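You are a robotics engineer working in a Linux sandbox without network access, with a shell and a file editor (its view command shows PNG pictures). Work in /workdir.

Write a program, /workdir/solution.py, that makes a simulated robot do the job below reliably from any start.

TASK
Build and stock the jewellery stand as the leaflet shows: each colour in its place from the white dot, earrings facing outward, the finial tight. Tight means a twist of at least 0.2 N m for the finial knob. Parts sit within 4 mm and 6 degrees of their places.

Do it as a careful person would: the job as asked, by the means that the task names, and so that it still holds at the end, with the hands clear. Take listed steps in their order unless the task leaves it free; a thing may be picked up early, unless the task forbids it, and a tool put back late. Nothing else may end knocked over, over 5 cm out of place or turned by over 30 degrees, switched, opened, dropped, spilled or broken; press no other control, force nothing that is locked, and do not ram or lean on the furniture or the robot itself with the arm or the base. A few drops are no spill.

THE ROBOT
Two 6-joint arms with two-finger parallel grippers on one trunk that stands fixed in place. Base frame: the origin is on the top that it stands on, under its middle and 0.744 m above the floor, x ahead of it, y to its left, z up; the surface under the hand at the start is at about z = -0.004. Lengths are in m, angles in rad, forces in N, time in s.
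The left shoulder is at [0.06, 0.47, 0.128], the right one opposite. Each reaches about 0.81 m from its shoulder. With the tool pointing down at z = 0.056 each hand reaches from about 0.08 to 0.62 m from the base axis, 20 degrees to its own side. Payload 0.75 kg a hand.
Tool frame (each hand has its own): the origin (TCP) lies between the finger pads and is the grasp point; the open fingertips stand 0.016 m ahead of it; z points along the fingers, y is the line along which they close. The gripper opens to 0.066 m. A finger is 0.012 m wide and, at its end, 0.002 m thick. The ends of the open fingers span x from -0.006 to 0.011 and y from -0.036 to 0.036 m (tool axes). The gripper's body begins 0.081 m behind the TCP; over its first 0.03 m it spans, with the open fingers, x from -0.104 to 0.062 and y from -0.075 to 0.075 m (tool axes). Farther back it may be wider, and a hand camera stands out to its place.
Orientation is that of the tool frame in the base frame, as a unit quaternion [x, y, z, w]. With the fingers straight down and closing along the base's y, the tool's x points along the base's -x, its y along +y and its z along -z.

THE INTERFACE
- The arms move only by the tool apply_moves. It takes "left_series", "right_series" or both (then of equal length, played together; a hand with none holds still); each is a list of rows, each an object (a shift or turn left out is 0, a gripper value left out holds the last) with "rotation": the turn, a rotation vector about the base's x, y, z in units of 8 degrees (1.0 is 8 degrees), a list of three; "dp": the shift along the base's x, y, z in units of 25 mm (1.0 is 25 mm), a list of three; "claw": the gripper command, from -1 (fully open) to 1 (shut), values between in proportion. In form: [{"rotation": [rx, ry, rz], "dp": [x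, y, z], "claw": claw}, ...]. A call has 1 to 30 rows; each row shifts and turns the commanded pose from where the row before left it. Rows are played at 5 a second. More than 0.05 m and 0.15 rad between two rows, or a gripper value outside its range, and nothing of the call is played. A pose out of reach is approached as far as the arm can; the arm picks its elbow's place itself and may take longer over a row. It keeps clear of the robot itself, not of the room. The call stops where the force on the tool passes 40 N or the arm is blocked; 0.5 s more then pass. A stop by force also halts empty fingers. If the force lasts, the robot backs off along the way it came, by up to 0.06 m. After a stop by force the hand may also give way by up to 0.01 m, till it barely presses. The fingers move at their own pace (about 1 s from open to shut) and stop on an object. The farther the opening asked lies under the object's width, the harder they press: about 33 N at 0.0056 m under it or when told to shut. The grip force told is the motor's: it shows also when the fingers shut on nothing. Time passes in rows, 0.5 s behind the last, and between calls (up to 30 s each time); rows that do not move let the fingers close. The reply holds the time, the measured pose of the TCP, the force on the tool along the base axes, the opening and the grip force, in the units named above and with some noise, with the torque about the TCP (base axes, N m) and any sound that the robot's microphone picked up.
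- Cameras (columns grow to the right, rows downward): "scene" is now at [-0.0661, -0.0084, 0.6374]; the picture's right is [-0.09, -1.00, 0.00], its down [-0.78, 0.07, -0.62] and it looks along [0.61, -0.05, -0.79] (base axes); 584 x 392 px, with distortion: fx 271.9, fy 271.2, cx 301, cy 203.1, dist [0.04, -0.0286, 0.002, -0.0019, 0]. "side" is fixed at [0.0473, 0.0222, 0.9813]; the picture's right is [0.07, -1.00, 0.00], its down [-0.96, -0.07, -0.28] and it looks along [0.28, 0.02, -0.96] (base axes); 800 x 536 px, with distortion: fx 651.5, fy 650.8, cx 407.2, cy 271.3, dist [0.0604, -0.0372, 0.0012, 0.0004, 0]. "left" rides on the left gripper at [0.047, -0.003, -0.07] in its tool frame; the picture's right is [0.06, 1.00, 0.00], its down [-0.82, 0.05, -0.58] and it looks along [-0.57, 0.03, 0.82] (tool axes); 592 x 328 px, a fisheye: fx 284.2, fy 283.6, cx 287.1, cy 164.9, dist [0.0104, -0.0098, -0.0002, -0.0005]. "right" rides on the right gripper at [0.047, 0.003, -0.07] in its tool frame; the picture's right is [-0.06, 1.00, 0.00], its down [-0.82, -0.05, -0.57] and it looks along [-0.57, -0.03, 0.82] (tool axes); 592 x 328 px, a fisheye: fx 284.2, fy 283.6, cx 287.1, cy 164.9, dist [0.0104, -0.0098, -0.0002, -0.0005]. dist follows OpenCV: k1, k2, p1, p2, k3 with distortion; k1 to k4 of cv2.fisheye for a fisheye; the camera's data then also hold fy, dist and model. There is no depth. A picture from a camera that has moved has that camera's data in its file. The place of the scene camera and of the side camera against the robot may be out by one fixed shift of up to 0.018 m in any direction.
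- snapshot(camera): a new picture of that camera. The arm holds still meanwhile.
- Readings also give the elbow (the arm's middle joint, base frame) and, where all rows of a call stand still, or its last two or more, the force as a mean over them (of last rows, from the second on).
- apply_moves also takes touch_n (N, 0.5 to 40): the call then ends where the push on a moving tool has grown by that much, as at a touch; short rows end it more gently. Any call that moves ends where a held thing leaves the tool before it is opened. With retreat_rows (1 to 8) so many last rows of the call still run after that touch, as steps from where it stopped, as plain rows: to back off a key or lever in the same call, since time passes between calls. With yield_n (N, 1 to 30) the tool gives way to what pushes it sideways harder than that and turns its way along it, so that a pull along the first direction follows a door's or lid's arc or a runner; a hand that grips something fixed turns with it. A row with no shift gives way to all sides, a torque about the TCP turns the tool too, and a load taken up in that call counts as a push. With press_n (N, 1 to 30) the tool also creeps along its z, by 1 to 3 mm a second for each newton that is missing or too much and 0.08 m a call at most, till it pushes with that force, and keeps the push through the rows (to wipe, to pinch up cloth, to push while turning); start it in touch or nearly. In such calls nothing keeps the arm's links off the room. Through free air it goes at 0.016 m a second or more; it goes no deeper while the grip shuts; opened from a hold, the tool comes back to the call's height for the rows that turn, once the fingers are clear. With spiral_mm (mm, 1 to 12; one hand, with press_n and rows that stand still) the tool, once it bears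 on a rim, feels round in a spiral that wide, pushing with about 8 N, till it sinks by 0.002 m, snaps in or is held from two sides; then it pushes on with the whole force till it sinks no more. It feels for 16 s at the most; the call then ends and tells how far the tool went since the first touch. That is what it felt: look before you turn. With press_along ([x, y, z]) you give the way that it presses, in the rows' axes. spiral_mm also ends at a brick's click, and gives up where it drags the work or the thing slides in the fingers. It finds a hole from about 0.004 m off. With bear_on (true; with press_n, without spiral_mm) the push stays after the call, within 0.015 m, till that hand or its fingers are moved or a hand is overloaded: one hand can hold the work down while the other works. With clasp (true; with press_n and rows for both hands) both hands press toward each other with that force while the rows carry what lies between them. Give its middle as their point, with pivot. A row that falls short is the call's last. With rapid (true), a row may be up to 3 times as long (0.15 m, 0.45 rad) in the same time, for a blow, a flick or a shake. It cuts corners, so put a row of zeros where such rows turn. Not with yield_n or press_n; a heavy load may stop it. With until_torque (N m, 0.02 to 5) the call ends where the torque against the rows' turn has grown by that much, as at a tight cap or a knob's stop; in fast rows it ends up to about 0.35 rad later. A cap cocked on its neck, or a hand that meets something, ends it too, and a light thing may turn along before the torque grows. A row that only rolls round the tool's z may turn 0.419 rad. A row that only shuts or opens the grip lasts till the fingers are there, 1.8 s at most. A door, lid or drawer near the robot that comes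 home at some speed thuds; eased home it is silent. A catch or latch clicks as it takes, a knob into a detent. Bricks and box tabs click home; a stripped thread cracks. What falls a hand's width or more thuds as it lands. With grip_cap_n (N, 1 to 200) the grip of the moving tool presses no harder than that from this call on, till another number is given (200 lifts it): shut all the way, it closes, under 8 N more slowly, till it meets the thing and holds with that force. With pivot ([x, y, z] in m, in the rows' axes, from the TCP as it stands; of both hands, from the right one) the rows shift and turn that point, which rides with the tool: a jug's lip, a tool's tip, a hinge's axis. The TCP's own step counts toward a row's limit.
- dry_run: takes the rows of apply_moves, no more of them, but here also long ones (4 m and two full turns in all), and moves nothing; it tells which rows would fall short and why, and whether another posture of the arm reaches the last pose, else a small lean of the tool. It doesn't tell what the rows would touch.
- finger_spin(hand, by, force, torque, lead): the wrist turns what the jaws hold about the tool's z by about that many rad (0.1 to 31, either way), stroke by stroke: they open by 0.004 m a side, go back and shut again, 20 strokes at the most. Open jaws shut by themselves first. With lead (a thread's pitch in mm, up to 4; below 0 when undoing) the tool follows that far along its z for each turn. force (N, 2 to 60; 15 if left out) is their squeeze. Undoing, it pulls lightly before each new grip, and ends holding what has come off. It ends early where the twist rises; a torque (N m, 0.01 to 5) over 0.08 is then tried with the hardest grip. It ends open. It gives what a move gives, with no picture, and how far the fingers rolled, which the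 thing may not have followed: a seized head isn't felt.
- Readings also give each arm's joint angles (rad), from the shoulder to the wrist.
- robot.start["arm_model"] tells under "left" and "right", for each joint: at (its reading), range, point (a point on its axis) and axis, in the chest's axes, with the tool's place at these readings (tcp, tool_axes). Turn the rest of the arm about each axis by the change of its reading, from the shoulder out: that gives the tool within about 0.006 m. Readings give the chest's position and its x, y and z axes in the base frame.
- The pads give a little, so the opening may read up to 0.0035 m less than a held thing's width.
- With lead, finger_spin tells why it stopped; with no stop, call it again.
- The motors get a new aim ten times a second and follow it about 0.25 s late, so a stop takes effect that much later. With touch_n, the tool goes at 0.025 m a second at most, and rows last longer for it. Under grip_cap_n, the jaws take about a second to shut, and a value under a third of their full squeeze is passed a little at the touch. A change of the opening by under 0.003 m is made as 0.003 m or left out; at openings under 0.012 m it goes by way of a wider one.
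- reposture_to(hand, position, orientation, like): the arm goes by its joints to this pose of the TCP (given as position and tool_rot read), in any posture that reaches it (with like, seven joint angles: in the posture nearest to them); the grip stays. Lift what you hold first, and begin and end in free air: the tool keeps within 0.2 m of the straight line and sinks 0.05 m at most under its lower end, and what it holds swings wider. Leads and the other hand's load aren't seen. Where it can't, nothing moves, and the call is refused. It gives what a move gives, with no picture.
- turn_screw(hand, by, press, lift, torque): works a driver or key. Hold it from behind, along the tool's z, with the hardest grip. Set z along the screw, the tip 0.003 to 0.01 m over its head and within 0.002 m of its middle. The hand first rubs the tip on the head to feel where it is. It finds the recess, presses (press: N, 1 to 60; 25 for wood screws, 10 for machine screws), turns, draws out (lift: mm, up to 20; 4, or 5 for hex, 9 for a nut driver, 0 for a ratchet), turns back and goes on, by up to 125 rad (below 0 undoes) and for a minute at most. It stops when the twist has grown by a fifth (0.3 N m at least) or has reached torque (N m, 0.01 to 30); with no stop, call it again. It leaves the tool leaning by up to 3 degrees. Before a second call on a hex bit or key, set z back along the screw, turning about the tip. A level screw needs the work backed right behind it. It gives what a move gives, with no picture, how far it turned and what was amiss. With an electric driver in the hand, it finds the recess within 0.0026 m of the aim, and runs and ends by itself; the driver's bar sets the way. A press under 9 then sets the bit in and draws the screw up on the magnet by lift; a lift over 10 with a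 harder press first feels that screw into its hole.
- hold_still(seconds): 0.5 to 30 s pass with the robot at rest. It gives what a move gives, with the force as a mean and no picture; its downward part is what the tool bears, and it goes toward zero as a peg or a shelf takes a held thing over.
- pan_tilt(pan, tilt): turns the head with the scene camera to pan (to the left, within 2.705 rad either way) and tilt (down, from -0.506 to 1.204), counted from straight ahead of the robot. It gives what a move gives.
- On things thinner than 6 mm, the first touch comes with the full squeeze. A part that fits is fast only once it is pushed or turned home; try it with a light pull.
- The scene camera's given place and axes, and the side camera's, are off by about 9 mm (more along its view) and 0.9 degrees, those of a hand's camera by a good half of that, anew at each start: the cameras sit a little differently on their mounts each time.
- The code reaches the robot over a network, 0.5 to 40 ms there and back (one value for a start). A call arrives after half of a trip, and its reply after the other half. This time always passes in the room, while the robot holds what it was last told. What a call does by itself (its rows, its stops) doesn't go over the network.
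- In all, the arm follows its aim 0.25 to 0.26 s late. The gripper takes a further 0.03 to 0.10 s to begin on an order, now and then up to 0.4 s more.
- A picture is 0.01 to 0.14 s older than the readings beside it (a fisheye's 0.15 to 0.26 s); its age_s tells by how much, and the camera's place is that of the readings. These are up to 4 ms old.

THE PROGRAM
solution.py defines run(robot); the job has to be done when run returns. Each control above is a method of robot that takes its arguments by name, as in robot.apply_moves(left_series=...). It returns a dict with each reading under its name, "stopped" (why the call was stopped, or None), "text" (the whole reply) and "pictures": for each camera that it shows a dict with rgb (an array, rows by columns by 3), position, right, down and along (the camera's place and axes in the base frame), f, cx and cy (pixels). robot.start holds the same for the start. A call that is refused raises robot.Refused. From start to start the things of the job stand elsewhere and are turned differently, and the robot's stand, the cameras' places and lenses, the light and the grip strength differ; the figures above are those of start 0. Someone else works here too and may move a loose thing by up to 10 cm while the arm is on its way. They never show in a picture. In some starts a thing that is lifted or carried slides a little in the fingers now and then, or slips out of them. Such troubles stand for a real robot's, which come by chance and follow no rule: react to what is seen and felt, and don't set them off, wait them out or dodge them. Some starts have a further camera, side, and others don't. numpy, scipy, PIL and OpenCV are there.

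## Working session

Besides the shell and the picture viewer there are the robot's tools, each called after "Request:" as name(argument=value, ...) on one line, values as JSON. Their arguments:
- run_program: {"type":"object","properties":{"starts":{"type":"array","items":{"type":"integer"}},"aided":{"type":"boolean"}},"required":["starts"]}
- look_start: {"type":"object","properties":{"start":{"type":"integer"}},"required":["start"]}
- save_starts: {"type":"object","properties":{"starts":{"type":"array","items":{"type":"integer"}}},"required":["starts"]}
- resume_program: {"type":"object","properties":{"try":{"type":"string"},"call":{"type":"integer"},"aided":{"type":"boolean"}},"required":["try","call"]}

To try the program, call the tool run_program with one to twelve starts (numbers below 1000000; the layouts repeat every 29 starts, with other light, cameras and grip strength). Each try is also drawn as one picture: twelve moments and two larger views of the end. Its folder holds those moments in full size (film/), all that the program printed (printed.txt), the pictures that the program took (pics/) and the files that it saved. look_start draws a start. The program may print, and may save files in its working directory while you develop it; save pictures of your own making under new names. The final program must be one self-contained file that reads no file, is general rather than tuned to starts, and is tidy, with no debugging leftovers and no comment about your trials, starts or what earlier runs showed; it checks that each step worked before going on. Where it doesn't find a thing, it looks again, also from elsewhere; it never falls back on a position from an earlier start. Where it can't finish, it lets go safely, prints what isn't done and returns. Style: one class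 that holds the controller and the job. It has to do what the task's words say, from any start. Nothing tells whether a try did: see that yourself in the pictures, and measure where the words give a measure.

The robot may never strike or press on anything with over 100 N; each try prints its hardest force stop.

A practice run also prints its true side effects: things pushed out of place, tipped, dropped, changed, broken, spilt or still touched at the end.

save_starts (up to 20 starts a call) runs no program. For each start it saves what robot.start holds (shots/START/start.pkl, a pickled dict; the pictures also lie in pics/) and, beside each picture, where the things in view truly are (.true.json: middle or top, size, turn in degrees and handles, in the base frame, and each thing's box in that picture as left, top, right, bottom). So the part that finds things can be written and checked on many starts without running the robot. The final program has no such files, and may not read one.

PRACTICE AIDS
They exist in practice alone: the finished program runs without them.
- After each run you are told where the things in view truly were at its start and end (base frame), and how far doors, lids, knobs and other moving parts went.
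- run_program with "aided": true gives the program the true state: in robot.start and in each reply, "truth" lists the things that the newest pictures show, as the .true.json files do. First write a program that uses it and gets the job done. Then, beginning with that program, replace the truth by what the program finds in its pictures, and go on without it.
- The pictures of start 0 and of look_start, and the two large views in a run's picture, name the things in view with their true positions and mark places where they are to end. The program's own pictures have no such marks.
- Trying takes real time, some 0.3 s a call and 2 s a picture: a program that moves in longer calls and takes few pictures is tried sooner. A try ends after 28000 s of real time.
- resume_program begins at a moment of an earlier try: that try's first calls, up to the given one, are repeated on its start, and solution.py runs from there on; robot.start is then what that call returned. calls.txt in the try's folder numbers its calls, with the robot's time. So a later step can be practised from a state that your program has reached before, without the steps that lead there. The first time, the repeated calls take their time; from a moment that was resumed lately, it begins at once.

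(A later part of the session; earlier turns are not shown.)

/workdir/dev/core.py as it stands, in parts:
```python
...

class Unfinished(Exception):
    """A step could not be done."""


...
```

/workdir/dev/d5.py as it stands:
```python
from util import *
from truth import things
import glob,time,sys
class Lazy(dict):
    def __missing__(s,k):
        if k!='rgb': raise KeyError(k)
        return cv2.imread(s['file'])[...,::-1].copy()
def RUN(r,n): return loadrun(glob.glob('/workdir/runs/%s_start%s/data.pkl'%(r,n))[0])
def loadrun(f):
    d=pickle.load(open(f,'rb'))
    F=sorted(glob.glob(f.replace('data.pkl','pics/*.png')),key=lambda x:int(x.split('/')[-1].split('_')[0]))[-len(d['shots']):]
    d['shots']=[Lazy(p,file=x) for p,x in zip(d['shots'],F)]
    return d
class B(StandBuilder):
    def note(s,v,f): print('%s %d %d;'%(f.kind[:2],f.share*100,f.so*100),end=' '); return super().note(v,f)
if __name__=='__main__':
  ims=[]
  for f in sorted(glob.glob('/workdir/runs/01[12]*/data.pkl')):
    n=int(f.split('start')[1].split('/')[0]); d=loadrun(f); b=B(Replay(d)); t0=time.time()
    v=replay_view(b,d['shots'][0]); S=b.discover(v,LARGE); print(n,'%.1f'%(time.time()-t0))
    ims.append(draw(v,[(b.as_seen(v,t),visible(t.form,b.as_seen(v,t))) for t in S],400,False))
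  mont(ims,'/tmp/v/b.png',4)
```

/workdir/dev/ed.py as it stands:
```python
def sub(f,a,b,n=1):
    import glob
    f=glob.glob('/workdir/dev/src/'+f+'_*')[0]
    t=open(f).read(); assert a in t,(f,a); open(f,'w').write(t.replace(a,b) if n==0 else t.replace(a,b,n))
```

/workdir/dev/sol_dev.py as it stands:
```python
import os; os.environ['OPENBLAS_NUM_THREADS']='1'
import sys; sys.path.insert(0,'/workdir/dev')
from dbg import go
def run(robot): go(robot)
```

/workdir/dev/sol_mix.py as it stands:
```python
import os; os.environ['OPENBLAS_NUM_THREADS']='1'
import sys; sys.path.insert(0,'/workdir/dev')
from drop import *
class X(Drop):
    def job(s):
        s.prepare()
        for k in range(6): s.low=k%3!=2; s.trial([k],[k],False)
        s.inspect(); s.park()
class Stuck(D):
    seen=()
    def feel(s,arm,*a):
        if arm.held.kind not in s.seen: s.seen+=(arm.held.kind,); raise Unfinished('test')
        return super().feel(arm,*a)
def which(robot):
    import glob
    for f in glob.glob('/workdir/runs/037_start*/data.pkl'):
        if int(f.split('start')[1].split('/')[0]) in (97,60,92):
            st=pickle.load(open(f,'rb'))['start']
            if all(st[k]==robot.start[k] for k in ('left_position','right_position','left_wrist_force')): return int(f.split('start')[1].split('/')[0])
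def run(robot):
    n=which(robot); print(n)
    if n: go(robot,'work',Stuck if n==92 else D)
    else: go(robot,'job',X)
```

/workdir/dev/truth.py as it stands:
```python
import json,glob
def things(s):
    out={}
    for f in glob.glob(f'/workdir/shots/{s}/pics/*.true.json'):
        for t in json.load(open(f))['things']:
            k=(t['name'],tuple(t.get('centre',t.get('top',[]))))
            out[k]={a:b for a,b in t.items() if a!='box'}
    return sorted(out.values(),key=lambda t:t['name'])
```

```bash
cd /workdir/dev; (timeout 570 python p1.py 0 1 2 3 4 5 6 7 8 9 10 11 12 13 14 > /tmp/p1a.txt & timeout 570 python p1.py 15 16 17 18 19 20 21 22 23 24 25 26 27 28 > /tmp/p1b.txt; wait); cat /tmp/p1a.txt /tmp/p1b.txt
```

```text
0 riR4 4s
1 4s
2 caL4 4s
3 3s
4 caL0R0 4s
5 poR4 coR7 riR0uL0 siR3uL1 8s
6 caL0R0 4s
7 3s
8 coL4 riR0uL0 4s
9 coR6 7s
10 poR4 coR6 riR2uL0 8s
11 riR0uL0 5s
12 4s
13 4s
14 caL0R0 5s
15 4s
16 caL0R0 poR4 coR5 5s
17 4s
18 coL4 5s
19 coR5 riR0uL0 9s
20 coR11lR5 7s
21 3s
22 coL4 3s
23 coR6 7s
24 caL0R0 coR6 7s
25 3s
26 4s
27 poR8 coR6 riR0uL0 10s
28 coL7 coR5 siL4 11s
```

```bash
cd /workdir/dev; python - <<'P'
from ed import sub
sub('4','''class Unfinished(Exception):
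    """A step could not be done."""


class StandBuilder:
    """The controller and the job."""''','''class StandBuilder:
    """The controller and the job. A step that cannot be done raises RuntimeError, and is tried anew."""''')
P
sed -i 's/Unfinished/RuntimeError/g' src/*.py dbg.py drop.py sol_mix.py p1.py; ./build.sh; cp sol_dev.py ../solution.py; python -c "import dbg"; awk 'length>120' core.py | wc -l
```

```text
17
```

Request:
run_program(starts=[30,60,117,118,119,120,121,125,126,136], aided=true)

```text
start 30: the program ran to its end; ended at 1754 s after 939 calls; force stops 0; side effects: none; picture: runs/039_start30/film.png
truly, at the start (base frame, m): jewellery stand base middle [0.283, 0.044, 0.004], turned -119.0 degrees; stand post middle [0.346, -0.238, 0.091], turned -18.0 degrees; ring tier middle [0.454, 0.322, 0.022], turned -6.0 degrees; header sign middle [0.554, -0.258, 0.004], turned 99.0 degrees; ring cone middle [0.419, -0.322, 0.016], turned 140.0 degrees; resin ring middle [0.56, -0.356, -0.004], turned -142.0 degrees; ring cone middle [0.283, -0.148, 0.016], turned -177.0 degrees; resin ring middle [0.32, -0.29, -0.004], turned 75.0 degrees; ring cone middle [0.396, -0.107, 0.016], turned -9.0 degrees; resin ring middle [0.242, -0.334, -0.004], turned 7.0 degrees; ring cone middle [0.48, 0.064, 0.016], turned -109.0 degrees; resin ring middle [0.34, -0.117, -0.004], turned -140.0 degrees; drop earring card middle [0.29, 0.295, 0.026], turned -122.0 degrees; drop earring card middle [0.212, 0.26, 0.026], turned -122.0 degrees; drop earring card middle [0.288, 0.382, 0.026], turned -122.0 degrees; drop earring card middle [0.252, 0.234, 0.026], turned -122.0 degrees
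truly, at the end (base frame, m): jewellery stand base middle [0.285, 0.046, 0.004], turned -125.0 degrees; stand post middle [0.285, 0.046, 0.097], turned -37.0 degrees; ring tier middle [0.285, 0.046, 0.131], turned 53.0 degrees; header sign middle [0.285, 0.046, 0.174], turned 53.0 degrees; ring cone middle [0.291, 0.003, 0.127], turned -48.0 degrees; resin ring middle [0.278, 0.09, 0.123], turned -29.0 degrees; ring cone middle [0.328, 0.052, 0.127], turned 94.0 degrees; resin ring middle [0.242, 0.039, 0.123], turned -149.0 degrees; ring cone middle [0.242, 0.04, 0.127], turned -82.0 degrees; resin ring middle [0.292, 0.003, 0.123], turned -149.0 degrees; ring cone middle [0.279, 0.089, 0.127], turned -138.0 degrees; resin ring middle [0.328, 0.053, 0.123], turned -125.0 degrees; drop earring card middle [0.253, 0.111, 0.031], turned -155.0 degrees; drop earring card middle [0.211, 0.051, 0.031], turned -95.0 degrees; drop earring card middle [0.244, -0.014, 0.031], turned -35.0 degrees; drop earring card middle [0.316, -0.018, 0.031], turned 25.0 degrees
fitted 18 cpu 125

start 60: the program ran to its end; ended at 9934 s after 2834 calls; force stops 1, the hardest at 40 N; side effects: none; picture: runs/039_start60/film.png
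truly, at the start (base frame, m): jewellery stand base middle [0.274, -0.031, 0.005], turned -92.0 degrees; stand post middle [0.356, 0.156, 0.088], turned 163.0 degrees; ring tier middle [0.377, 0.273, 0.022], turned 178.0 degrees; header sign middle [0.132, -0.215, 0.005], turned -50.0 degrees; ring cone middle [0.449, -0.246, 0.016], turned -127.0 degrees; resin ring middle [0.138, -0.325, -0.003], turned -31.0 degrees; ring cone middle [0.391, -0.328, 0.016], turned -110.0 degrees; resin ring middle [0.514, -0.262, -0.003], turned 121.0 degrees; ring cone middle [0.221, -0.255, 0.016], turned -20.0 degrees; resin ring middle [0.238, -0.435, -0.003], turned -2.0 degrees; ring cone middle [0.216, -0.305, 0.016], turned 53.0 degrees; resin ring middle [0.238, -0.367, -0.003], turned 68.0 degrees; drop earring card middle [0.25, 0.247, 0.025], turned -79.0 degrees; drop earring card middle [0.218, 0.171, 0.025], turned -79.0 degrees; drop earring card middle [0.192, 0.306, 0.025], turned -79.0 degrees; drop earring card middle [0.263, 0.18, 0.025], turned -79.0 degrees
truly, at the end (base frame, m): jewellery stand base middle [0.275, -0.019, 0.005], turned -99.0 degrees; stand post middle [0.275, -0.019, 0.093], turned 171.0 degrees; ring tier middle [0.275, -0.019, 0.125], turned -9.0 degrees; header sign middle [0.132, -0.215, 0.005], turned -50.0 degrees; ring cone middle [0.299, -0.053, 0.122], turned -69.0 degrees; resin ring middle [0.138, -0.325, -0.003], turned -31.0 degrees; ring cone middle [0.308, 0.005, 0.122], turned -83.0 degrees; resin ring middle [0.514, -0.262, -0.003], turned 121.0 degrees; ring cone middle [0.241, -0.043, 0.122], turned -29.0 degrees; resin ring middle [0.238, -0.435, -0.003], turned -2.0 degrees; ring cone middle [0.297, -0.014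, 0.117], turned 47.0 degrees; resin ring middle [0.238, -0.367, -0.003], turned 68.0 degrees; drop earring card middle [0.221, 0.026, 0.03], turned -129.0 degrees; drop earring card middle [0.209, -0.043, 0.03], turned -69.0 degrees; drop earring card middle [0.263, -0.089, 0.03], turned -9.0 degrees; drop earring card middle [0.329, -0.063, 0.03], turned 51.0 degrees
post: it does not go in; cone: it did not stay in its place; cone: it cannot be found; cone: it cannot be found; cone: it cannot be found; cone: it cannot be found; cone: it cannot be found; cone: it cannot be found; cone: it cannot be found; cone: it cannot be found; cone: it cannot be found; cone: it cannot be found; Stopped at: cone (it cannot be found). Not done: cone, yellow ring, red ring, teal ring, white ring, sign, finial, tightening the finial.
fitted 11 cpu 3125

start 117: the program ran to its end; ended at 1746 s after 945 calls; force stops 0; side effects: none; picture: runs/039_start117/film.png
truly, at the start (base frame, m): jewellery stand base middle [0.283, 0.044, 0.004], turned -119.0 degrees; stand post middle [0.346, -0.238, 0.091], turned -18.0 degrees; ring tier middle [0.454, 0.322, 0.022], turned -6.0 degrees; header sign middle [0.554, -0.258, 0.004], turned 99.0 degrees; ring cone middle [0.419, -0.322, 0.016], turned 140.0 degrees; resin ring middle [0.56, -0.356, -0.004], turned -142.0 degrees; ring cone middle [0.283, -0.148, 0.016], turned -177.0 degrees; resin ring middle [0.32, -0.29, -0.004], turned 75.0 degrees; ring cone middle [0.396, -0.108, 0.016], turned -9.0 degrees; resin ring middle [0.242, -0.334, -0.004], turned 7.0 degrees; ring cone middle [0.48, 0.064, 0.016], turned -109.0 degrees; resin ring middle [0.34, -0.117, -0.004], turned -140.0 degrees; drop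 earring card middle [0.29, 0.295, 0.026], turned -122.0 degrees; drop earring card middle [0.212, 0.26, 0.026], turned -122.0 degrees; drop earring card middle [0.288, 0.382, 0.026], turned -122.0 degrees; drop earring card middle [0.252, 0.234, 0.026], turned -122.0 degrees
truly, at the end (base frame, m): jewellery stand base middle [0.283, 0.044, 0.004], turned -120.0 degrees; stand post middle [0.283, 0.044, 0.097], turned -32.0 degrees; ring tier middle [0.283, 0.044, 0.131], turned 56.0 degrees; header sign middle [0.283, 0.044, 0.174], turned 58.0 degrees; ring cone middle [0.291, 0.001, 0.127], turned 138.0 degrees; resin ring middle [0.274, 0.088, 0.123], turned -85.0 degrees; ring cone middle [0.326, 0.052, 0.127], turned 119.0 degrees; resin ring middle [0.24, 0.034, 0.123], turned -161.0 degrees; ring cone middle [0.24, 0.036, 0.127], turned -79.0 degrees; resin ring middle [0.291, 0.001, 0.123], turned -132.0 degrees; ring cone middle [0.274, 0.087, 0.127], turned -136.0 degrees; resin ring middle [0.325, 0.053, 0.123], turned -121.0 degrees; drop earring card middle [0.246, 0.107, 0.031], turned -150.0 degrees; drop earring card middle [0.209, 0.044, 0.031], turned -90.0 degrees; drop earring card middle [0.247, -0.019, 0.031], turned -30.0 degrees; drop earring card middle [0.319, -0.019, 0.031], turned 30.0 degrees
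fitted 18 cpu 139

start 118: the program ran to its end; ended at 4370 s after 2503 calls; force stops 1, the hardest at 53 N; side effects: none; picture: runs/039_start118/film.png
truly, at the start (base frame, m): jewellery stand base middle [0.274, -0.031, 0.005], turned -92.0 degrees; stand post middle [0.356, 0.156, 0.088], turned 163.0 degrees; ring tier middle [0.377, 0.273, 0.022], turned 178.0 degrees; header sign middle [0.132, -0.215, 0.005], turned -50.0 degrees; ring cone middle [0.449, -0.246, 0.016], turned -127.0 degrees; resin ring middle [0.138, -0.325, -0.003], turned -31.0 degrees; ring cone middle [0.391, -0.328, 0.016], turned -110.0 degrees; resin ring middle [0.514, -0.262, -0.003], turned 121.0 degrees; ring cone middle [0.221, -0.255, 0.016], turned -20.0 degrees; resin ring middle [0.238, -0.435, -0.003], turned -2.0 degrees; ring cone middle [0.216, -0.305, 0.016], turned 53.0 degrees; resin ring middle [0.238, -0.367, -0.003], turned 68.0 degrees; drop earring card middle [0.25, 0.247, 0.025], turned -79.0 degrees; drop earring card middle [0.218, 0.171, 0.025], turned -79.0 degrees; drop earring card middle [0.192, 0.306, 0.025], turned -79.0 degrees; drop earring card middle [0.263, 0.18, 0.025], turned -79.0 degrees
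truly, at the end (base frame, m): jewellery stand base middle [0.273, -0.037, 0.005], turned -106.0 degrees; stand post middle [0.273, -0.037, 0.093], turned 163.0 degrees; ring tier middle [0.273, -0.037, 0.125], turned -20.0 degrees; header sign middle [0.273, -0.037, 0.167], turned -110.0 degrees; ring cone middle [0.256, 0.001, 0.121], turned -126.0 degrees; resin ring middle [0.256, 0.0, 0.118], turned -15.0 degrees; ring cone middle [0.29, -0.075, 0.121], turned 169.0 degrees; resin ring middle [0.234, -0.055, 0.118], turned 48.0 degrees; ring cone middle [0.235, -0.054, 0.121], turned 13.0 degrees; resin ring middle [0.289, -0.075, 0.118], turned -54.0 degrees; ring cone middle [0.311, -0.02, 0.121], turned -26.0 degrees; resin ring middle [0.312, -0.02, 0.118], turned -125.0 degrees; drop earring card middle [0.224, 0.013, 0.03], turned -136.0 degrees; drop earring card middle [0.402, 0.495, -0.005], turned -177.0 degrees; drop earring card middle [0.255, -0.105, 0.03], turned -15.0 degrees; drop earring card middle [0.322, -0.087, 0.03], turned 44.0 degrees
purple card: it does not go in; orange card: the left arm was stopped on its way; orange card: it cannot be brought there; orange card: it slipped from the fingers; orange card: it slipped from the fingers; orange card: the hand cannot bring it there; orange card: it slipped from the fingers; orange card: the hand cannot bring it there; orange card: it slipped from the fingers; orange card: it cannot be found; orange card: the left arm was stopped on its way; Stopped at: orange card (the left arm was stopped on its way). Not done: orange card, the last look.
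fitted 17 cpu 311

start 119: the program ran to its end; ended at 1845 s after 1037 calls; force stops 0; side effects: none; picture: runs/039_start119/film.png
truly, at the start (base frame, m): jewellery stand base middle [0.332, 0.002, 0.008], turned -94.0 degrees; stand post middle [0.231, -0.178, 0.092], turned 129.0 degrees; ring tier middle [0.437, 0.266, 0.025], turned -39.0 degrees; header sign middle [0.465, -0.01, 0.007], turned -107.0 degrees; ring cone middle [0.197, -0.081, 0.019], turned 8.0 degrees; resin ring middle [0.137, -0.106, 0.0], turned 21.0 degrees; ring cone middle [0.533, -0.196, 0.019], turned -87.0 degrees; resin ring middle [0.58, -0.285, 0.0], turned -85.0 degrees; ring cone middle [0.292, -0.175, 0.019], turned -154.0 degrees; resin ring middle [0.388, -0.398, 0.0], turned 68.0 degrees; ring cone middle [0.312, -0.344, 0.019], turned 80.0 degrees; resin ring middle [0.219, -0.126, 0.0], turned -19.0 degrees; drop earring card middle [0.26, 0.259, 0.029], turned -111.0 degrees; drop earring card middle [0.192, 0.211, 0.029], turned -111.0 degrees; drop earring card middle [0.241, 0.341, 0.029], turned -111.0 degrees; drop earring card middle [0.235, 0.195, 0.029], turned -111.0 degrees
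truly, at the end (base frame, m): jewellery stand base middle [0.332, 0.001, 0.008], turned -95.0 degrees; stand post middle [0.332, 0.001, 0.097], turned 83.0 degrees; ring tier middle [0.332, 0.001, 0.13], turned 172.0 degrees; header sign middle [0.332, 0.002, 0.172], turned -97.0 degrees; ring cone middle [0.307, 0.036, 0.126], turned 22.0 degrees; resin ring middle [0.308, 0.036, 0.122], turned 58.0 degrees; ring cone middle [0.367, 0.027, 0.126], turned -73.0 degrees; resin ring middle [0.298, -0.023, 0.122], turned 163.0 degrees; ring cone middle [0.298, -0.024, 0.126], turned -109.0 degrees; resin ring middle [0.358, -0.032, 0.122], turned -91.0 degrees; ring cone middle [0.357, -0.033, 0.126], turned -46.0 degrees; resin ring middle [0.367, 0.028, 0.122], turned -27.0 degrees; drop earring card middle [0.275, 0.042, 0.033], turned -125.0 degrees; drop earring card middle [0.271, -0.028, 0.033], turned -65.0 degrees; drop earring card middle [0.325, -0.07, 0.033], turned -5.0 degrees; drop earring card middle [0.39, -0.039, 0.033], turned 55.0 degrees
fitted 18 cpu 98

start 120: the program ran to its end; ended at 1777 s after 990 calls; force stops 0; side effects: none; picture: runs/039_start120/film.png
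truly, at the start (base frame, m): jewellery stand base middle [0.231, -0.053, 0.012], turned -87.0 degrees; stand post middle [0.383, -0.018, 0.098], turned -171.0 degrees; ring tier middle [0.385, 0.144, 0.029], turned 16.0 degrees; header sign middle [0.474, 0.281, 0.012], turned -15.0 degrees; ring cone middle [0.494, -0.094, 0.024], turned 23.0 degrees; resin ring middle [0.369, -0.461, 0.004], turned 49.0 degrees; ring cone middle [0.437, -0.176, 0.024], turned 94.0 degrees; resin ring middle [0.295, -0.187, 0.004], turned -36.0 degrees; ring cone middle [0.514, -0.3, 0.024], turned -69.0 degrees; resin ring middle [0.264, -0.422, 0.004], turned 33.0 degrees; ring cone middle [0.307, -0.242, 0.024], turned -1.0 degrees; resin ring middle [0.225, -0.369, 0.004], turned -102.0 degrees; drop earring card middle [0.256, 0.203, 0.033], turned -92.0 degrees; drop earring card middle [0.206, 0.134, 0.033], turned -92.0 degrees; drop earring card middle [0.21, 0.275, 0.033], turned -92.0 degrees; drop earring card middle [0.254, 0.133, 0.033], turned -92.0 degrees
truly, at the end (base frame, m): jewellery stand base middle [0.238, -0.067, 0.012], turned -102.0 degrees; stand post middle [0.238, -0.067, 0.103], turned 167.0 degrees; ring tier middle [0.238, -0.067, 0.137], turned -105.0 degrees; header sign middle [0.238, -0.067, 0.18], turned -103.0 degrees; ring cone middle [0.275, -0.045, 0.133], turned -165.0 degrees; resin ring middle [0.215, -0.029, 0.129], turned -160.0 degrees; ring cone middle [0.259, -0.105, 0.133], turned 114.0 degrees; resin ring middle [0.201, -0.089, 0.129], turned 47.0 degrees; ring cone middle [0.216, -0.029, 0.133], turned -126.0 degrees; resin ring middle [0.26, -0.105, 0.129], turned -63.0 degrees; ring cone middle [0.2, -0.088, 0.133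], turned -28.0 degrees; resin ring middle [0.275, -0.045, 0.129], turned -124.0 degrees; drop earring card middle [0.186, -0.019, 0.038], turned -132.0 degrees; drop earring card middle [0.169, -0.09, 0.038], turned -72.0 degrees; drop earring card middle [0.223, -0.138, 0.038], turned -12.0 degrees; drop earring card middle [0.291, -0.115, 0.038], turned 48.0 degrees
fitted 18 cpu 122

start 121: the program ran to its end; ended at 1986 s after 1102 calls; force stops 0; side effects: none; picture: runs/039_start121/film.png
truly, at the start (base frame, m): jewellery stand base middle [0.284, 0.121, 0.01], turned -23.0 degrees; stand post middle [0.317, -0.24, 0.097], turned -73.0 degrees; ring tier middle [0.423, 0.391, 0.028], turned -72.0 degrees; header sign middle [0.546, -0.041, 0.01], turned -105.0 degrees; ring cone middle [0.223, -0.107, 0.022], turned 91.0 degrees; resin ring middle [0.278, -0.295, 0.002], turned -112.0 degrees; ring cone middle [0.21, -0.242, 0.022], turned -116.0 degrees; resin ring middle [0.091, -0.187, 0.002], turned -32.0 degrees; ring cone middle [0.294, -0.058, 0.007], turned -134.0 degrees; resin ring middle [0.173, -0.121, 0.002], turned 2.0 degrees; ring cone middle [0.254, -0.204, 0.022], turned 52.0 degrees; resin ring middle [0.453, -0.266, 0.002], turned 113.0 degrees; drop earring card middle [0.25, 0.378, 0.032], turned -114.0 degrees; drop earring card middle [0.177, 0.331, 0.032], turned -114.0 degrees; drop earring card middle [0.235, 0.463, 0.032], turned -114.0 degrees; drop earring card middle [0.221, 0.312, 0.032], turned -114.0 degrees
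truly, at the end (base frame, m): jewellery stand base middle [0.283, 0.121, 0.01], turned -23.0 degrees; stand post middle [0.283, 0.121, 0.103], turned -115.0 degrees; ring tier middle [0.283, 0.121, 0.136], turned 153.0 degrees; header sign middle [0.283, 0.121, 0.18], turned 155.0 degrees; ring cone middle [0.325, 0.135, 0.132], turned 57.0 degrees; resin ring middle [0.242, 0.11, 0.128], turned 126.0 degrees; ring cone middle [0.242, 0.108, 0.132], turned -43.0 degrees; resin ring middle [0.296, 0.08, 0.128], turned -142.0 degrees; ring cone middle [0.27, 0.163, 0.132], turned 127.0 degrees; resin ring middle [0.324, 0.136, 0.128], turned -62.0 degrees; ring cone middle [0.296, 0.08, 0.132], turned -21.0 degrees; resin ring middle [0.27, 0.162, 0.128], turned -33.0 degrees; drop earring card middle [0.225, 0.078, 0.037], turned -53.0 degrees; drop earring card middle [0.293, 0.048, 0.037], turned 7.0 degrees; drop earring card middle [0.35, 0.092, 0.037], turned 67.0 degrees; drop earring card middle [0.341, 0.164, 0.037], turned 126.0 degrees
yellow ring: it is not where it was seen; yellow ring: it cannot be found; fitted 18 cpu 112

start 125: the program ran to its end; ended at 1679 s after 916 calls; force stops 0; side effects: none; picture: runs/039_start125/film.png
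truly, at the start (base frame, m): jewellery stand base middle [0.177, -0.002, 0.009], turned 96.0 degrees; stand post middle [0.46, -0.201, 0.09], turned 29.0 degrees; ring tier middle [0.406, 0.293, 0.025], turned 88.0 degrees; header sign middle [0.45, 0.1, 0.009], turned -81.0 degrees; ring cone middle [0.21, -0.201, 0.02], turned -78.0 degrees; resin ring middle [0.178, -0.247, 0.001], turned -26.0 degrees; ring cone middle [0.313, -0.302, 0.006], turned 179.0 degrees; resin ring middle [0.239, -0.313, 0.001], turned 142.0 degrees; ring cone middle [0.453, -0.283, 0.02], turned -164.0 degrees; resin ring middle [0.423, -0.29, 0.001], turned -33.0 degrees; ring cone middle [0.205, -0.153, 0.02], turned -13.0 degrees; resin ring middle [0.266, -0.175, 0.001], turned -52.0 degrees; drop earring card middle [0.268, 0.298, 0.029], turned -79.0 degrees; drop earring card middle [0.238, 0.224, 0.029], turned -79.0 degrees; drop earring card middle [0.211, 0.355, 0.029], turned -79.0 degrees; drop earring card middle [0.281, 0.233, 0.029], turned -79.0 degrees
truly, at the end (base frame, m): jewellery stand base middle [0.176, -0.001, 0.009], turned 89.0 degrees; stand post middle [0.176, -0.001, 0.095], turned -93.0 degrees; ring tier middle [0.176, -0.001, 0.126], turned -94.0 degrees; header sign middle [0.176, -0.001, 0.167], turned -94.0 degrees; ring cone middle [0.149, 0.03, 0.123], turned 83.0 degrees; resin ring middle [0.204, -0.031, 0.119], turned -106.0 degrees; ring cone middle [0.206, 0.026, 0.123], turned 68.0 degrees; resin ring middle [0.206, 0.025, 0.119], turned 19.0 degrees; ring cone middle [0.203, -0.031, 0.123], turned 152.0 degrees; resin ring middle [0.149, 0.029, 0.119], turned 74.0 degrees; ring cone middle [0.145, -0.027, 0.123], turned -92.0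 degrees; resin ring middle [0.145, -0.028, 0.119], turned 18.0 degrees; drop earring card middle [0.234, -0.036, 0.034], turned 59.0 degrees; drop earring card middle [0.235, 0.032, 0.034], turned 119.0 degrees; drop earring card middle [0.177, 0.068, 0.034], turned 179.0 degrees; drop earring card middle [0.118, 0.034, 0.034], turned -122.0 degrees
fitted 18 cpu 114

start 126: the program ran to its end; ended at 2161 s after 1135 calls; force stops 0; side effects: none; picture: runs/039_start126/film.png
truly, at the start (base frame, m): jewellery stand base middle [0.35, 0.113, 0.005], turned -96.0 degrees; stand post middle [0.337, -0.165, 0.09], turned 175.0 degrees; ring tier middle [0.463, 0.358, 0.022], turned -66.0 degrees; header sign middle [0.506, 0.047, 0.005], turned -83.0 degrees; ring cone middle [0.247, -0.035, 0.017], turned -164.0 degrees; resin ring middle [0.596, -0.092, -0.003], turned -170.0 degrees; ring cone middle [0.312, -0.267, 0.017], turned 63.0 degrees; resin ring middle [0.511, -0.244, -0.003], turned 86.0 degrees; ring cone middle [0.333, -0.317, 0.017], turned 61.0 degrees; resin ring middle [0.312, -0.115, -0.003], turned -83.0 degrees; ring cone middle [0.411, 0.022, 0.002], turned -72.0 degrees; resin ring middle [0.314, -0.02, -0.003], turned 118.0 degrees; drop earring card middle [0.326, 0.401, 0.026], turned -78.0 degrees; drop earring card middle [0.295, 0.323, 0.026], turned -78.0 degrees; drop earring card middle [0.266, 0.46, 0.026], turned -78.0 degrees; drop earring card middle [0.34, 0.333, 0.026], turned -78.0 degrees
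truly, at the end (base frame, m): jewellery stand base middle [0.35, 0.113, 0.005], turned -98.0 degrees; stand post middle [0.35, 0.113, 0.095], turned -100.0 degrees; ring tier middle [0.35, 0.113, 0.128], turned -11.0 degrees; header sign middle [0.35, 0.113, 0.171], turned -101.0 degrees; ring cone middle [0.386, 0.136, 0.124], turned 65.0 degrees; resin ring middle [0.326, 0.148, 0.12], turned -135.0 degrees; ring cone middle [0.374, 0.078, 0.124], turned -158.0 degrees; resin ring middle [0.316, 0.089, 0.12], turned 83.0 degrees; ring cone middle [0.315, 0.089, 0.124], turned -136.0 degrees; resin ring middle [0.374, 0.079, 0.12], turned -78.0 degrees; ring cone middle [0.327, 0.148, 0.124], turned -172.0 degrees; resin ring middle [0.386, 0.136, 0.12], turned -20.0 degrees; drop earring card middle [0.295, 0.157, 0.031], turned -128.0 degrees; drop earring card middle [0.284, 0.086, 0.031], turned -68.0 degrees; drop earring card middle [0.34, 0.042, 0.031], turned -8.0 degrees; drop earring card middle [0.405, 0.068, 0.031], turned 52.0 degrees
sign: it is not where it was seen; fitted 18 cpu 155

start 136: the program ran to its end; ended at 1773 s after 1028 calls; force stops 0; side effects: none; picture: runs/039_start136/film.png
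truly, at the start (base frame, m): jewellery stand base middle [0.259, 0.082, 0.01], turned -85.0 degrees; stand post middle [0.201, -0.23, 0.093], turned 31.0 degrees; ring tier middle [0.386, 0.323, 0.027], turned -75.0 degrees; header sign middle [0.417, 0.146, 0.01], turned -40.0 degrees; ring cone middle [0.238, -0.086, 0.021], turned 168.0 degrees; resin ring middle [0.11, 0.031, 0.002], turned 164.0 degrees; ring cone middle [0.18, -0.145, 0.021], turned -131.0 degrees; resin ring middle [0.091, 0.123, 0.002], turned 25.0 degrees; ring cone middle [0.379, -0.258, 0.021], turned 128.0 degrees; resin ring middle [0.187, -0.05, 0.002], turned -3.0 degrees; ring cone middle [0.518, -0.109, 0.007], turned -9.0 degrees; resin ring middle [0.473, -0.054, 0.002], turned 12.0 degrees; drop earring card middle [0.241, 0.333, 0.031], turned -93.0 degrees; drop earring card middle [0.192, 0.267, 0.031], turned -93.0 degrees; drop earring card middle [0.199, 0.404, 0.031], turned -93.0 degrees; drop earring card middle [0.237, 0.265, 0.031], turned -93.0 degrees
truly, at the end (base frame, m): jewellery stand base middle [0.26, 0.082, 0.01], turned -87.0 degrees; stand post middle [0.26, 0.082, 0.098], turned 2.0 degrees; ring tier middle [0.26, 0.082, 0.13], turned 92.0 degrees; header sign middle [0.26, 0.082, 0.172], turned -89.0 degrees; ring cone middle [0.229, 0.11, 0.127], turned -137.0 degrees; resin ring middle [0.231, 0.11, 0.123], turned 104.0 degrees; ring cone middle [0.288, 0.112, 0.127], turned -145.0 degrees; resin ring middle [0.232, 0.052, 0.123], turned -155.0 degrees; ring cone middle [0.231, 0.052, 0.127], turned -114.0 degrees; resin ring middle [0.29, 0.054, 0.123], turned -168.0 degrees; ring cone middle [0.29, 0.054, 0.127], turned -85.0 degrees;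 resin ring middle [0.288, 0.113, 0.123], turned -4.0 degrees; drop earring card middle [0.197, 0.113, 0.035], turned -117.0 degrees; drop earring card middle [0.202, 0.043, 0.035], turned -57.0 degrees; drop earring card middle [0.264, 0.012, 0.035], turned 4.0 degrees; drop earring card middle [0.321, 0.051, 0.035], turned 63.0 degrees
cone: the fingers missed it; fitted 18 cpu 103
```

```bash
cd /workdir/dev; cat lg.sh; echo; cat sh.py; grep -n "TROUBLE\|STATE\|STOP\|TEXT" ../runs/039_start60/log.txt | cut -c1-220 | head -60
```

```text
#!/bin/bash
# lg.sh run start from to [full]
awk -v a=$3 -v b=$4 '$1>=a && $1<=b' /workdir/runs/$1_start$2/log.txt | if [ -n "$5" ]; then cat; else grep -v "settle\|  sink\|above\|  feel\|STATE\|let_go\|stroke"; fi | sed 's/  */ /g; s/\[0\. 0\. 0\. 0\. 0\. 0\.\]//' | cut -c1-125

"""sh.py run start shots... : pictures with fits (suffix f = full frame)"""
from d5 import *
d=RUN(*sys.argv[1:3]); ims=[]
for a in sys.argv[3:]:
    p=d['shots'][int(a.strip('fl'))]; v=make_view(p); v.rgb=p['rgb']; F=[(f[1],f[2]) for f in p.get('fits',[])]
    if a[-1]=='l': F=F[-1:]
    ims.append(draw(v,F or [(np.eye(4),np.zeros((0,8)))],480 if a[-1]=='f' else 360,a[-1]!='f',25))
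mont(ims,'/tmp/v/b.png',min(len(ims),3 if any(a[-1]=='f' for a in sys.argv[3:]) else 4))
1:0 t0 STATE green card
5:88 t261 STATE green card
78:161 t372 STATE blue card
106:190 t424 STATE purple card
134:217 t466 STATE yellow card
161:243 t506 STATE orange card
196:277 t558 STATE red card
245:325 t628 STATE post
312:391 t732 TROUBLE post it does not go in
313:391 t732 STATE post
409:498 t920 STATE tier
445:533 t983 STATE cone
477:562 t1031 STATE cone
537:621 t1128 TROUBLE cone it did not stay in its place
538:621 t1128 STATE cone
639:859 t2004 STATE cone
734:1069 t2792 STATE cone
798:1249 t3509 TROUBLE cone it cannot be found
799:1249 t3509 STATE cone
863:1434 t4258 TROUBLE cone it cannot be found
864:1434 t4258 STATE cone
874:1463 t4388 TEXT ['stopped in row 5 (right hand): the force on the tool passed its limit at 40 N (the readings are from after the stop); the commanded pose is now the measured one']
900:1523 t4605 TROUBLE cone it cannot be found
901:1523 t4605 STATE cone
965:1712 t5386 TROUBLE cone it cannot be found
966:1712 t5386 STATE cone
1030:1901 t6150 TROUBLE cone it cannot be found
1031:1901 t6150 STATE cone
1095:2088 t6901 TROUBLE cone it cannot be found
1096:2088 t6901 STATE cone
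1160:2273 t7630 TROUBLE cone it cannot be found
1161:2273 t7630 STATE cone
1225:2460 t8406 TROUBLE cone it cannot be found
1226:2460 t8406 STATE cone
1290:2648 t9186 TROUBLE cone it cannot be found
1291:2648 t9186 STATE cone
1355:2833 t9926 TROUBLE cone it cannot be found
```

```bash
cd /workdir/dev; grep -n "TROUBLE\|STATE\|STOP\|TEXT\|FORGET" ../runs/039_start118/log.txt | cut -c1-220 | head -90
```

```text
1:0 t0 STATE green card
2:102 t326 TEXT ['stopped in row 5 (right hand): the force on the tool passed its limit at 53 N (the readings are from after the stop); the commanded pose is now the measured one']
6:127 t389 STATE green card
71:192 t490 STATE blue card
120:242 t571 STATE purple card
208:329 t706 TROUBLE purple card it does not go in
209:329 t706 STATE purple card
259:389 t818 STATE yellow card
295:425 t875 STATE orange card
337:466 t936 STATE red card
369:497 t981 STATE post
399:526 t1030 STATE tier
441:566 t1101 STATE cone
469:591 t1144 STATE cone
499:617 t1189 STATE cone
528:642 t1230 STATE cone
562:672 t1276 STATE yellow ring
598:705 t1331 STATE red ring
633:736 t1382 STATE teal ring
665:765 t1432 STATE white ring
695:791 t1475 STATE sign
728:819 t1516 STATE finial
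762:847 t1558 STATE tighten
999:1102 t1980 FORGET card orange [ 0.21 -0.05  0.03]
1012:1131 t2051 STATE orange card
1116:1248 t2302 TEXT ['stopped in row 6 (left hand): the held thing left the tool; the commanded pose is now the measured one']
1117:1248 t2302 TROUBLE orange card the left arm was stopped on its way
1118:1248 t2302 STATE orange card
1410:1548 t2762 TROUBLE orange card it cannot be brought there
1411:1548 t2762 STATE orange card
1502:1639 t2896 FORGET card orange [0.21 0.21 0.06]
1504:1640 t2898 TROUBLE orange card it slipped from the fingers
1505:1640 t2898 STATE orange card
1539:1683 t3004 TEXT ['stopped in row 1 (left hand): the held thing left the tool; the commanded pose is now the measured one']
1542:1684 t3006 FORGET card orange [0.17 0.27 0.04]
1543:1684 t3006 TROUBLE orange card it slipped from the fingers
1544:1684 t3006 STATE orange card
1771:1925 t3424 TROUBLE orange card the hand cannot bring it there
1772:1925 t3424 STATE orange card
1895:2059 t3645 TROUBLE orange card it slipped from the fingers
1896:2059 t3645 STATE orange card
2068:2232 t3905 TROUBLE orange card the hand cannot bring it there
2069:2232 t3905 STATE orange card
2278:2452 t4263 TROUBLE orange card it slipped from the fingers
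2279:2452 t4263 STATE orange card
2284:2460 t4273 FORGET card orange [0.2  0.31 0.03]
2285:2460 t4273 TROUBLE orange card it cannot be found
2286:2460 t4273 STATE orange card
2322:2501 t4364 TEXT ['stopped in row 17 (left hand): the held thing left the tool; the commanded pose is now the measured one']
2323:2502 t4366 TROUBLE orange card the left arm was stopped on its way
```

```bash
cd /workdir/dev; ./lg.sh 039 118 425 466 | head -40; echo ....; ./lg.sh 039 118 1040 1250 | head -120
```

```text
425 t875 see card 0.74 len262 sur1.9 [ 0.7 -0.2 0.5 1.8 0.6 0.3] #99
427 t879 see card 0.82 len197 sur0.7 [-0.3 0. 0.2 -0. -0.9 -0.3] #100
427 t879 PICK card orange left tilt -10 w3 h56
429 t884 see card 0.82/0.81 len262 sur0.7 [-0. 0.1 0.2 0.4 0. -0.3] #101
435 t892 see card 0.84/0.85 len319 sur0.7 [0. 0.2 0. 0.2 0.2 0.1] #102
437 t894 see card 0.85 len345 sur1.7 [-0.1 -0.1 -0. 0.1 0.1 0.1] #103
438 t895 fingers 2.5 32.4
440 t901 INSERT 0.015
441 t901 see card 0.71/0.73 len222 sur1.1 [-0.1 0.1 0. 0.3 0.4 0.2] #104
441 t901 see base 0.85/0.85 len550 sur0.8 [-0.2 0.3 -0.3 0. 0. 0. ] #104
444 t904 see base 0.79/0.81 len550 sur1.5 [-0. 0.2 0.1 0. -0. 0. ] #105
464 t934 fingers 15.4 0.1
466 t936 see card 0.78 len218 sur1.9 [ 0.4 0.5 0.1 -1. 0.4 -0.6] #106
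....
1051 t1906 fingers 38.4 0.1
1053 t1911 see finial 0.77/0.77 len365 sur1.2 [ 0.4 0. -0.5 -0. -0. -0. ] #210
1055 t1913 fingers 24.4 32.9
1067 t1933 fingers 38.6 0.1
1069 t1938 see finial 0.75/0.76 len379 sur2.2 [ 0.7 0.2 -0.4 0. -0. -0. ] #211
1071 t1941 fingers 24.1 32.8
1075 t1946 see sign 0.18/0.94 len363 sur0.3 MOVED [ 2.2 -2. 0.5 0. -0.3 -16. ] #212
1077 t1948 see sign 0.61/0.97 len383 sur2.7 MOVED [ 0.8 0.6 0.1 0. 0. -0.8] #213
1079 t1949 see sign 0.89/0.97 len384 sur2.0 MOVED [ 0.5 -0.1 -0. -0. 0. -0.5] #214
1081 t1951 see sign 0.54/0.96 len391 sur1.9 MOVED [-0. -0.1 0. 0. 0. -1.4] #215
1083 t1953 see sign 0.90/0.93 len400 sur1.5 [ 0.2 0.1 -0. 0. 0.1 0. ] #216
1085 t1955 fingers 38.6 0.0
1088 t1960 see base 0.86/0.87 len174 sur1.1 [ 0.7 1.1 -0.1 0. -0. 6.1] #217
1088 t1960 see tier 0.80/0.79 len344 sur0.4 [ 0.3 0. 0.1 0. 0.1 -0. ] #217
1088 t1960 see sign 0.47/0.83 len315 sur3.4 MOVED [-0.4 -1.1 -0.1 0. -0. -5.5] #217
1088 t1960 see post 0.00 len0 sur0.0 BAD  #217
1090 t1963 see finial 0.81 len202 sur1.2 [-0.7 0.8 -0.1 -0. 0.1 0. ] #218
1092 t1965 see ring 0.56 len182 sur0.7 [ 0.3 -0.7 -0.2 0.1 0.3 -0.1] #219
1094 t1967 see card 0.47 len192 sur3.7 [ 3. -1.1 0. -2.1 4.9 0.6] #220
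1096 t1972 see card 0.40 len183 sur2.5 BAD  #221
1098 t1974 see base 0.65/0.66 len491 sur0.9 [ 0.5 -0.2 -0.2 -0.1 0. 0.1] #222
1100 t1977 see card 0.44 len184 sur2.7 BAD  #223
1102 t1980 see card 0.41 len183 sur2.5 BAD  #224
1102 t1980 FORGET card orange [ 0.21 -0.05 0.03]
1104 t1983 see card 0.46 len175 sur2.7 [ 2.2 0.2 -1.6 0.1 0.9 0.5] #225
1108 t1998 see card 0.78 len186 sur2.9 [ 2. 1. 0.5 -0.9 -0.1 2.6] #226
1111 t2008 see card 0.78 len192 sur3.1 [ 3.9 0.6 1.3 -0.6 -0.3 1. ] #227
1113 t2013 see ring 0.71 len202 sur1.4 [-1.1 -1.1 -0.6 0.3 0.1 -0. ] #228
1116 t2024 see ring 0.72 len200 sur1.4 [ 0.1 -1.5 -1.3 0.3 0.2 -0.1] #229
1118 t2027 see ring 0.61 len210 sur2.9 [-0.7 -3.1 1.6 0.4 0.4 -0.1] #230
1120 t2033 see cone 0.80 len154 sur2.8 [ 1.3 -2.2 1.3 0.1 0.1 -0.1] #231
1122 t2035 see cone 0.38 len161 sur2.2 BAD  #232
1124 t2037 see base 0.73/0.78 len613 sur1.4 [ 0.1 -0.4 -1.2 -0.1 0.1 -0. ] #233
1126 t2040 see cone 0.63 len122 sur2.5 [-0.5 -1.3 -1.1 0.6 -0.1 -0.1] #234
1129 t2049 see cone 0.76 len150 sur3.2 [ 1.1 -2.9 1.4 0.3 0.6 0.2] #235
1131 t2051 see cone 0.76 len110 sur1.2 [-0.2 -0.7 -0.4 0.3 -0.1 0. ] #236
1131 t2051 RUMMAGE orange card [ 0.21 -0.05 0.02]
1139 t2075 tumble [ 0.22 -0.06 0.01] tilt 3 #239
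1147 t2120 tumble [ 0.22 -0.05 0.07] tilt 176 #242
1147 t2120 FALLEN orange card [ 0.22 -0.05 0.07] tilt 176
1147 t2120 see card 0.80 len144 sur0.8 [-0.1 0.6 0. 0.9 0.2 0. ] #242
1147 t2120 see card 0.66 len137 sur0.6 [-0.2 0.4 -0. 0.2 0.3 -0.2] #242
1147 t2120 see card 0.81 len170 sur1.2 [-0.1 0.2 0.3 -0.2 0.3 -0.1] #242
1149 t2128 see card 0.87 len186 sur1.0 [-0.5 -0.1 0.3 -0.1 1.2 -0.1] #243
1149 t2128 PICK card orange right tilt -80 w40 h50
1151 t2135 see card 0.83/0.83 len279 sur1.3 [-1.3 0.1 -0.2 0.2 0.5 0.3] #244
1156 t2141 see card 0.84/0.84 len348 sur0.7 [-0.2 -0.1 -0. -0. 0.2 -0. ] #245
1161 t2147 see card 0.81 len366 sur0.7 [-0.1 0.1 0.1 0.1 0.1 -0.1] #246
1162 t2148 pinch [ 0.8 -1.1 0.5] F [ 0. -3. 1.] o45.9 
1163 t2150 pinch [ 0.6 0.1 -0.1] F [-0. -1. 0.] o45.9 
1164 t2151 pinch [0.7 0. 0.2] F [-0. -2. 1.] o45.9 
1165 t2152 fingers 43.1 0.1
1166 t2153 fingers 38.9 0.0
1167 t2154 fingers 43.1 0.0
1168 t2155 fingers 38.9 0.0
1169 t2156 fingers 43.1 0.1
1170 t2156 fingers 38.6 1.8
1171 t2159 HANDOVER
1173 t2165 see card 0.83/0.92 len305 sur3.6 MOVED [-2.3 -0.1 -0.1 -0.5 2.6 2.4] #247
1173 t2165 ear 1.91
1173 t2165 ear 0.95
1176 t2173 see card 0.80/0.80 len332 sur1.1 [ 0.8 1.1 0.7 0.1 -0.1 -1.6] #248
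1176 t2173 ear -0.50
1176 t2173 ear -0.56
1178 t2176 see card 0.91/0.92 len411 sur1.1 [-1.6 0.9 0.7 -0.9 0.2 -0.3] #249
1178 t2176 ear -0.74
1178 t2176 ear -0.89
1180 t2189 PICK card orange left tilt -30 w3 h56
1183 t2197 see card 0.76/0.78 len304 sur0.7 [ 1.3 -0.1 -1.1 0.3 -0.1 -0.2] #250
1186 t2201 see card 0.72/0.73 len326 sur0.6 [ 0.6 -0. 0.3 -0. -0.3 -0.1] #251
1191 t2207 see card 0.71 len504 sur1.4 [ 0.2 -0.2 0. -0.1 -0.1 -0. ] #252
1192 t2208 fingers 2.5 32.8
1193 t2209 fingers 65.5 0.1
1194 t2211 pick [-0.6 0.9 -2.4] F [-2. -1. -3.] o65.5 
1198 t2229 INSERT 0.015
1199 t2229 see card 0.89/0.87 len337 sur0.5 [-0.3 0.1 -0.1 0.1 0.4 0.1] #253
1199 t2229 see rack 0.95/0.95 len221 sur1.1 [ 0.8 -0.6 0.1 -0.1 -0.1 -0. ] #253
1202 t2232 see rack 0.93/0.94 len239 sur0.5 [ 0.2 0. 0.1 0. -0. -0. ] #254
1216 t2253 fingers 15.7 0.1
1218 t2255 see card 0.85 len269 sur0.8 [-0.2 -0.2 0.2 0.2 -0.6 0.2] #255
1220 t2258 see card 0.91 len188 sur0.6 [ 0. 0. -0.1 -0.2 -0. -0.4] #256
1220 t2258 PICK card orange left tilt -80 w40 h50
1223 t2270 see card 0.93/0.94 len223 sur1.0 [-0.7 0.2 0.1 0.2 0.5 0. ] #257
1225 t2272 see card 0.83/0.86 len315 sur0.5 [-0. -0.1 0. 0. 0.1 -0. ] #258
1227 t2274 see card 0.78 len343 sur0.8 [-0.1 -0. 0.1 -0. -0. 0.1] #259
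1228 t2275 pinch [-1.1 -0.3 -0. ] F [ 4. -1. -3.] o45.6 
1229 t2276 pinch [-0.5 -0.1 -0.1] F [ 4. -1. -4.] o45.6 
1230 t2278 pinch [-1.1 0.1 -0.4] F [ 4. -1. -3.] o45.6 
1231 t2279 fingers 42.6 0.1
1232 t2280 fingers 38.6 0.0
1233 t2281 fingers 42.6 0.1
1234 t2282 fingers 38.6 0.0
1235 t2283 fingers 42.6 0.0
1236 t2284 fingers 38.6 0.2
1237 t2285 fingers 42.6 0.1
1238 t2286 fingers 38.6 0.0
1239 t2287 fingers 42.6 0.1
1240 t2287 fingers 38.1 1.0
1241 t2288 fingers 43.1 0.0
1242 t2289 fingers 38.1 0.4
1243 t2290 fingers 43.1 0.1
1244 t2296 fingers 38.1 0.1
1245 t2296 fingers 43.1 0.1
1246 t2297 fingers 38.1 3.0
1248 t2302 TEXT ['stopped in row 6 (left hand): the held thing left the tool; the commanded pose is now the measured one']
1248 t2302 TROUBLE orange card the left arm was stopped on its way
```

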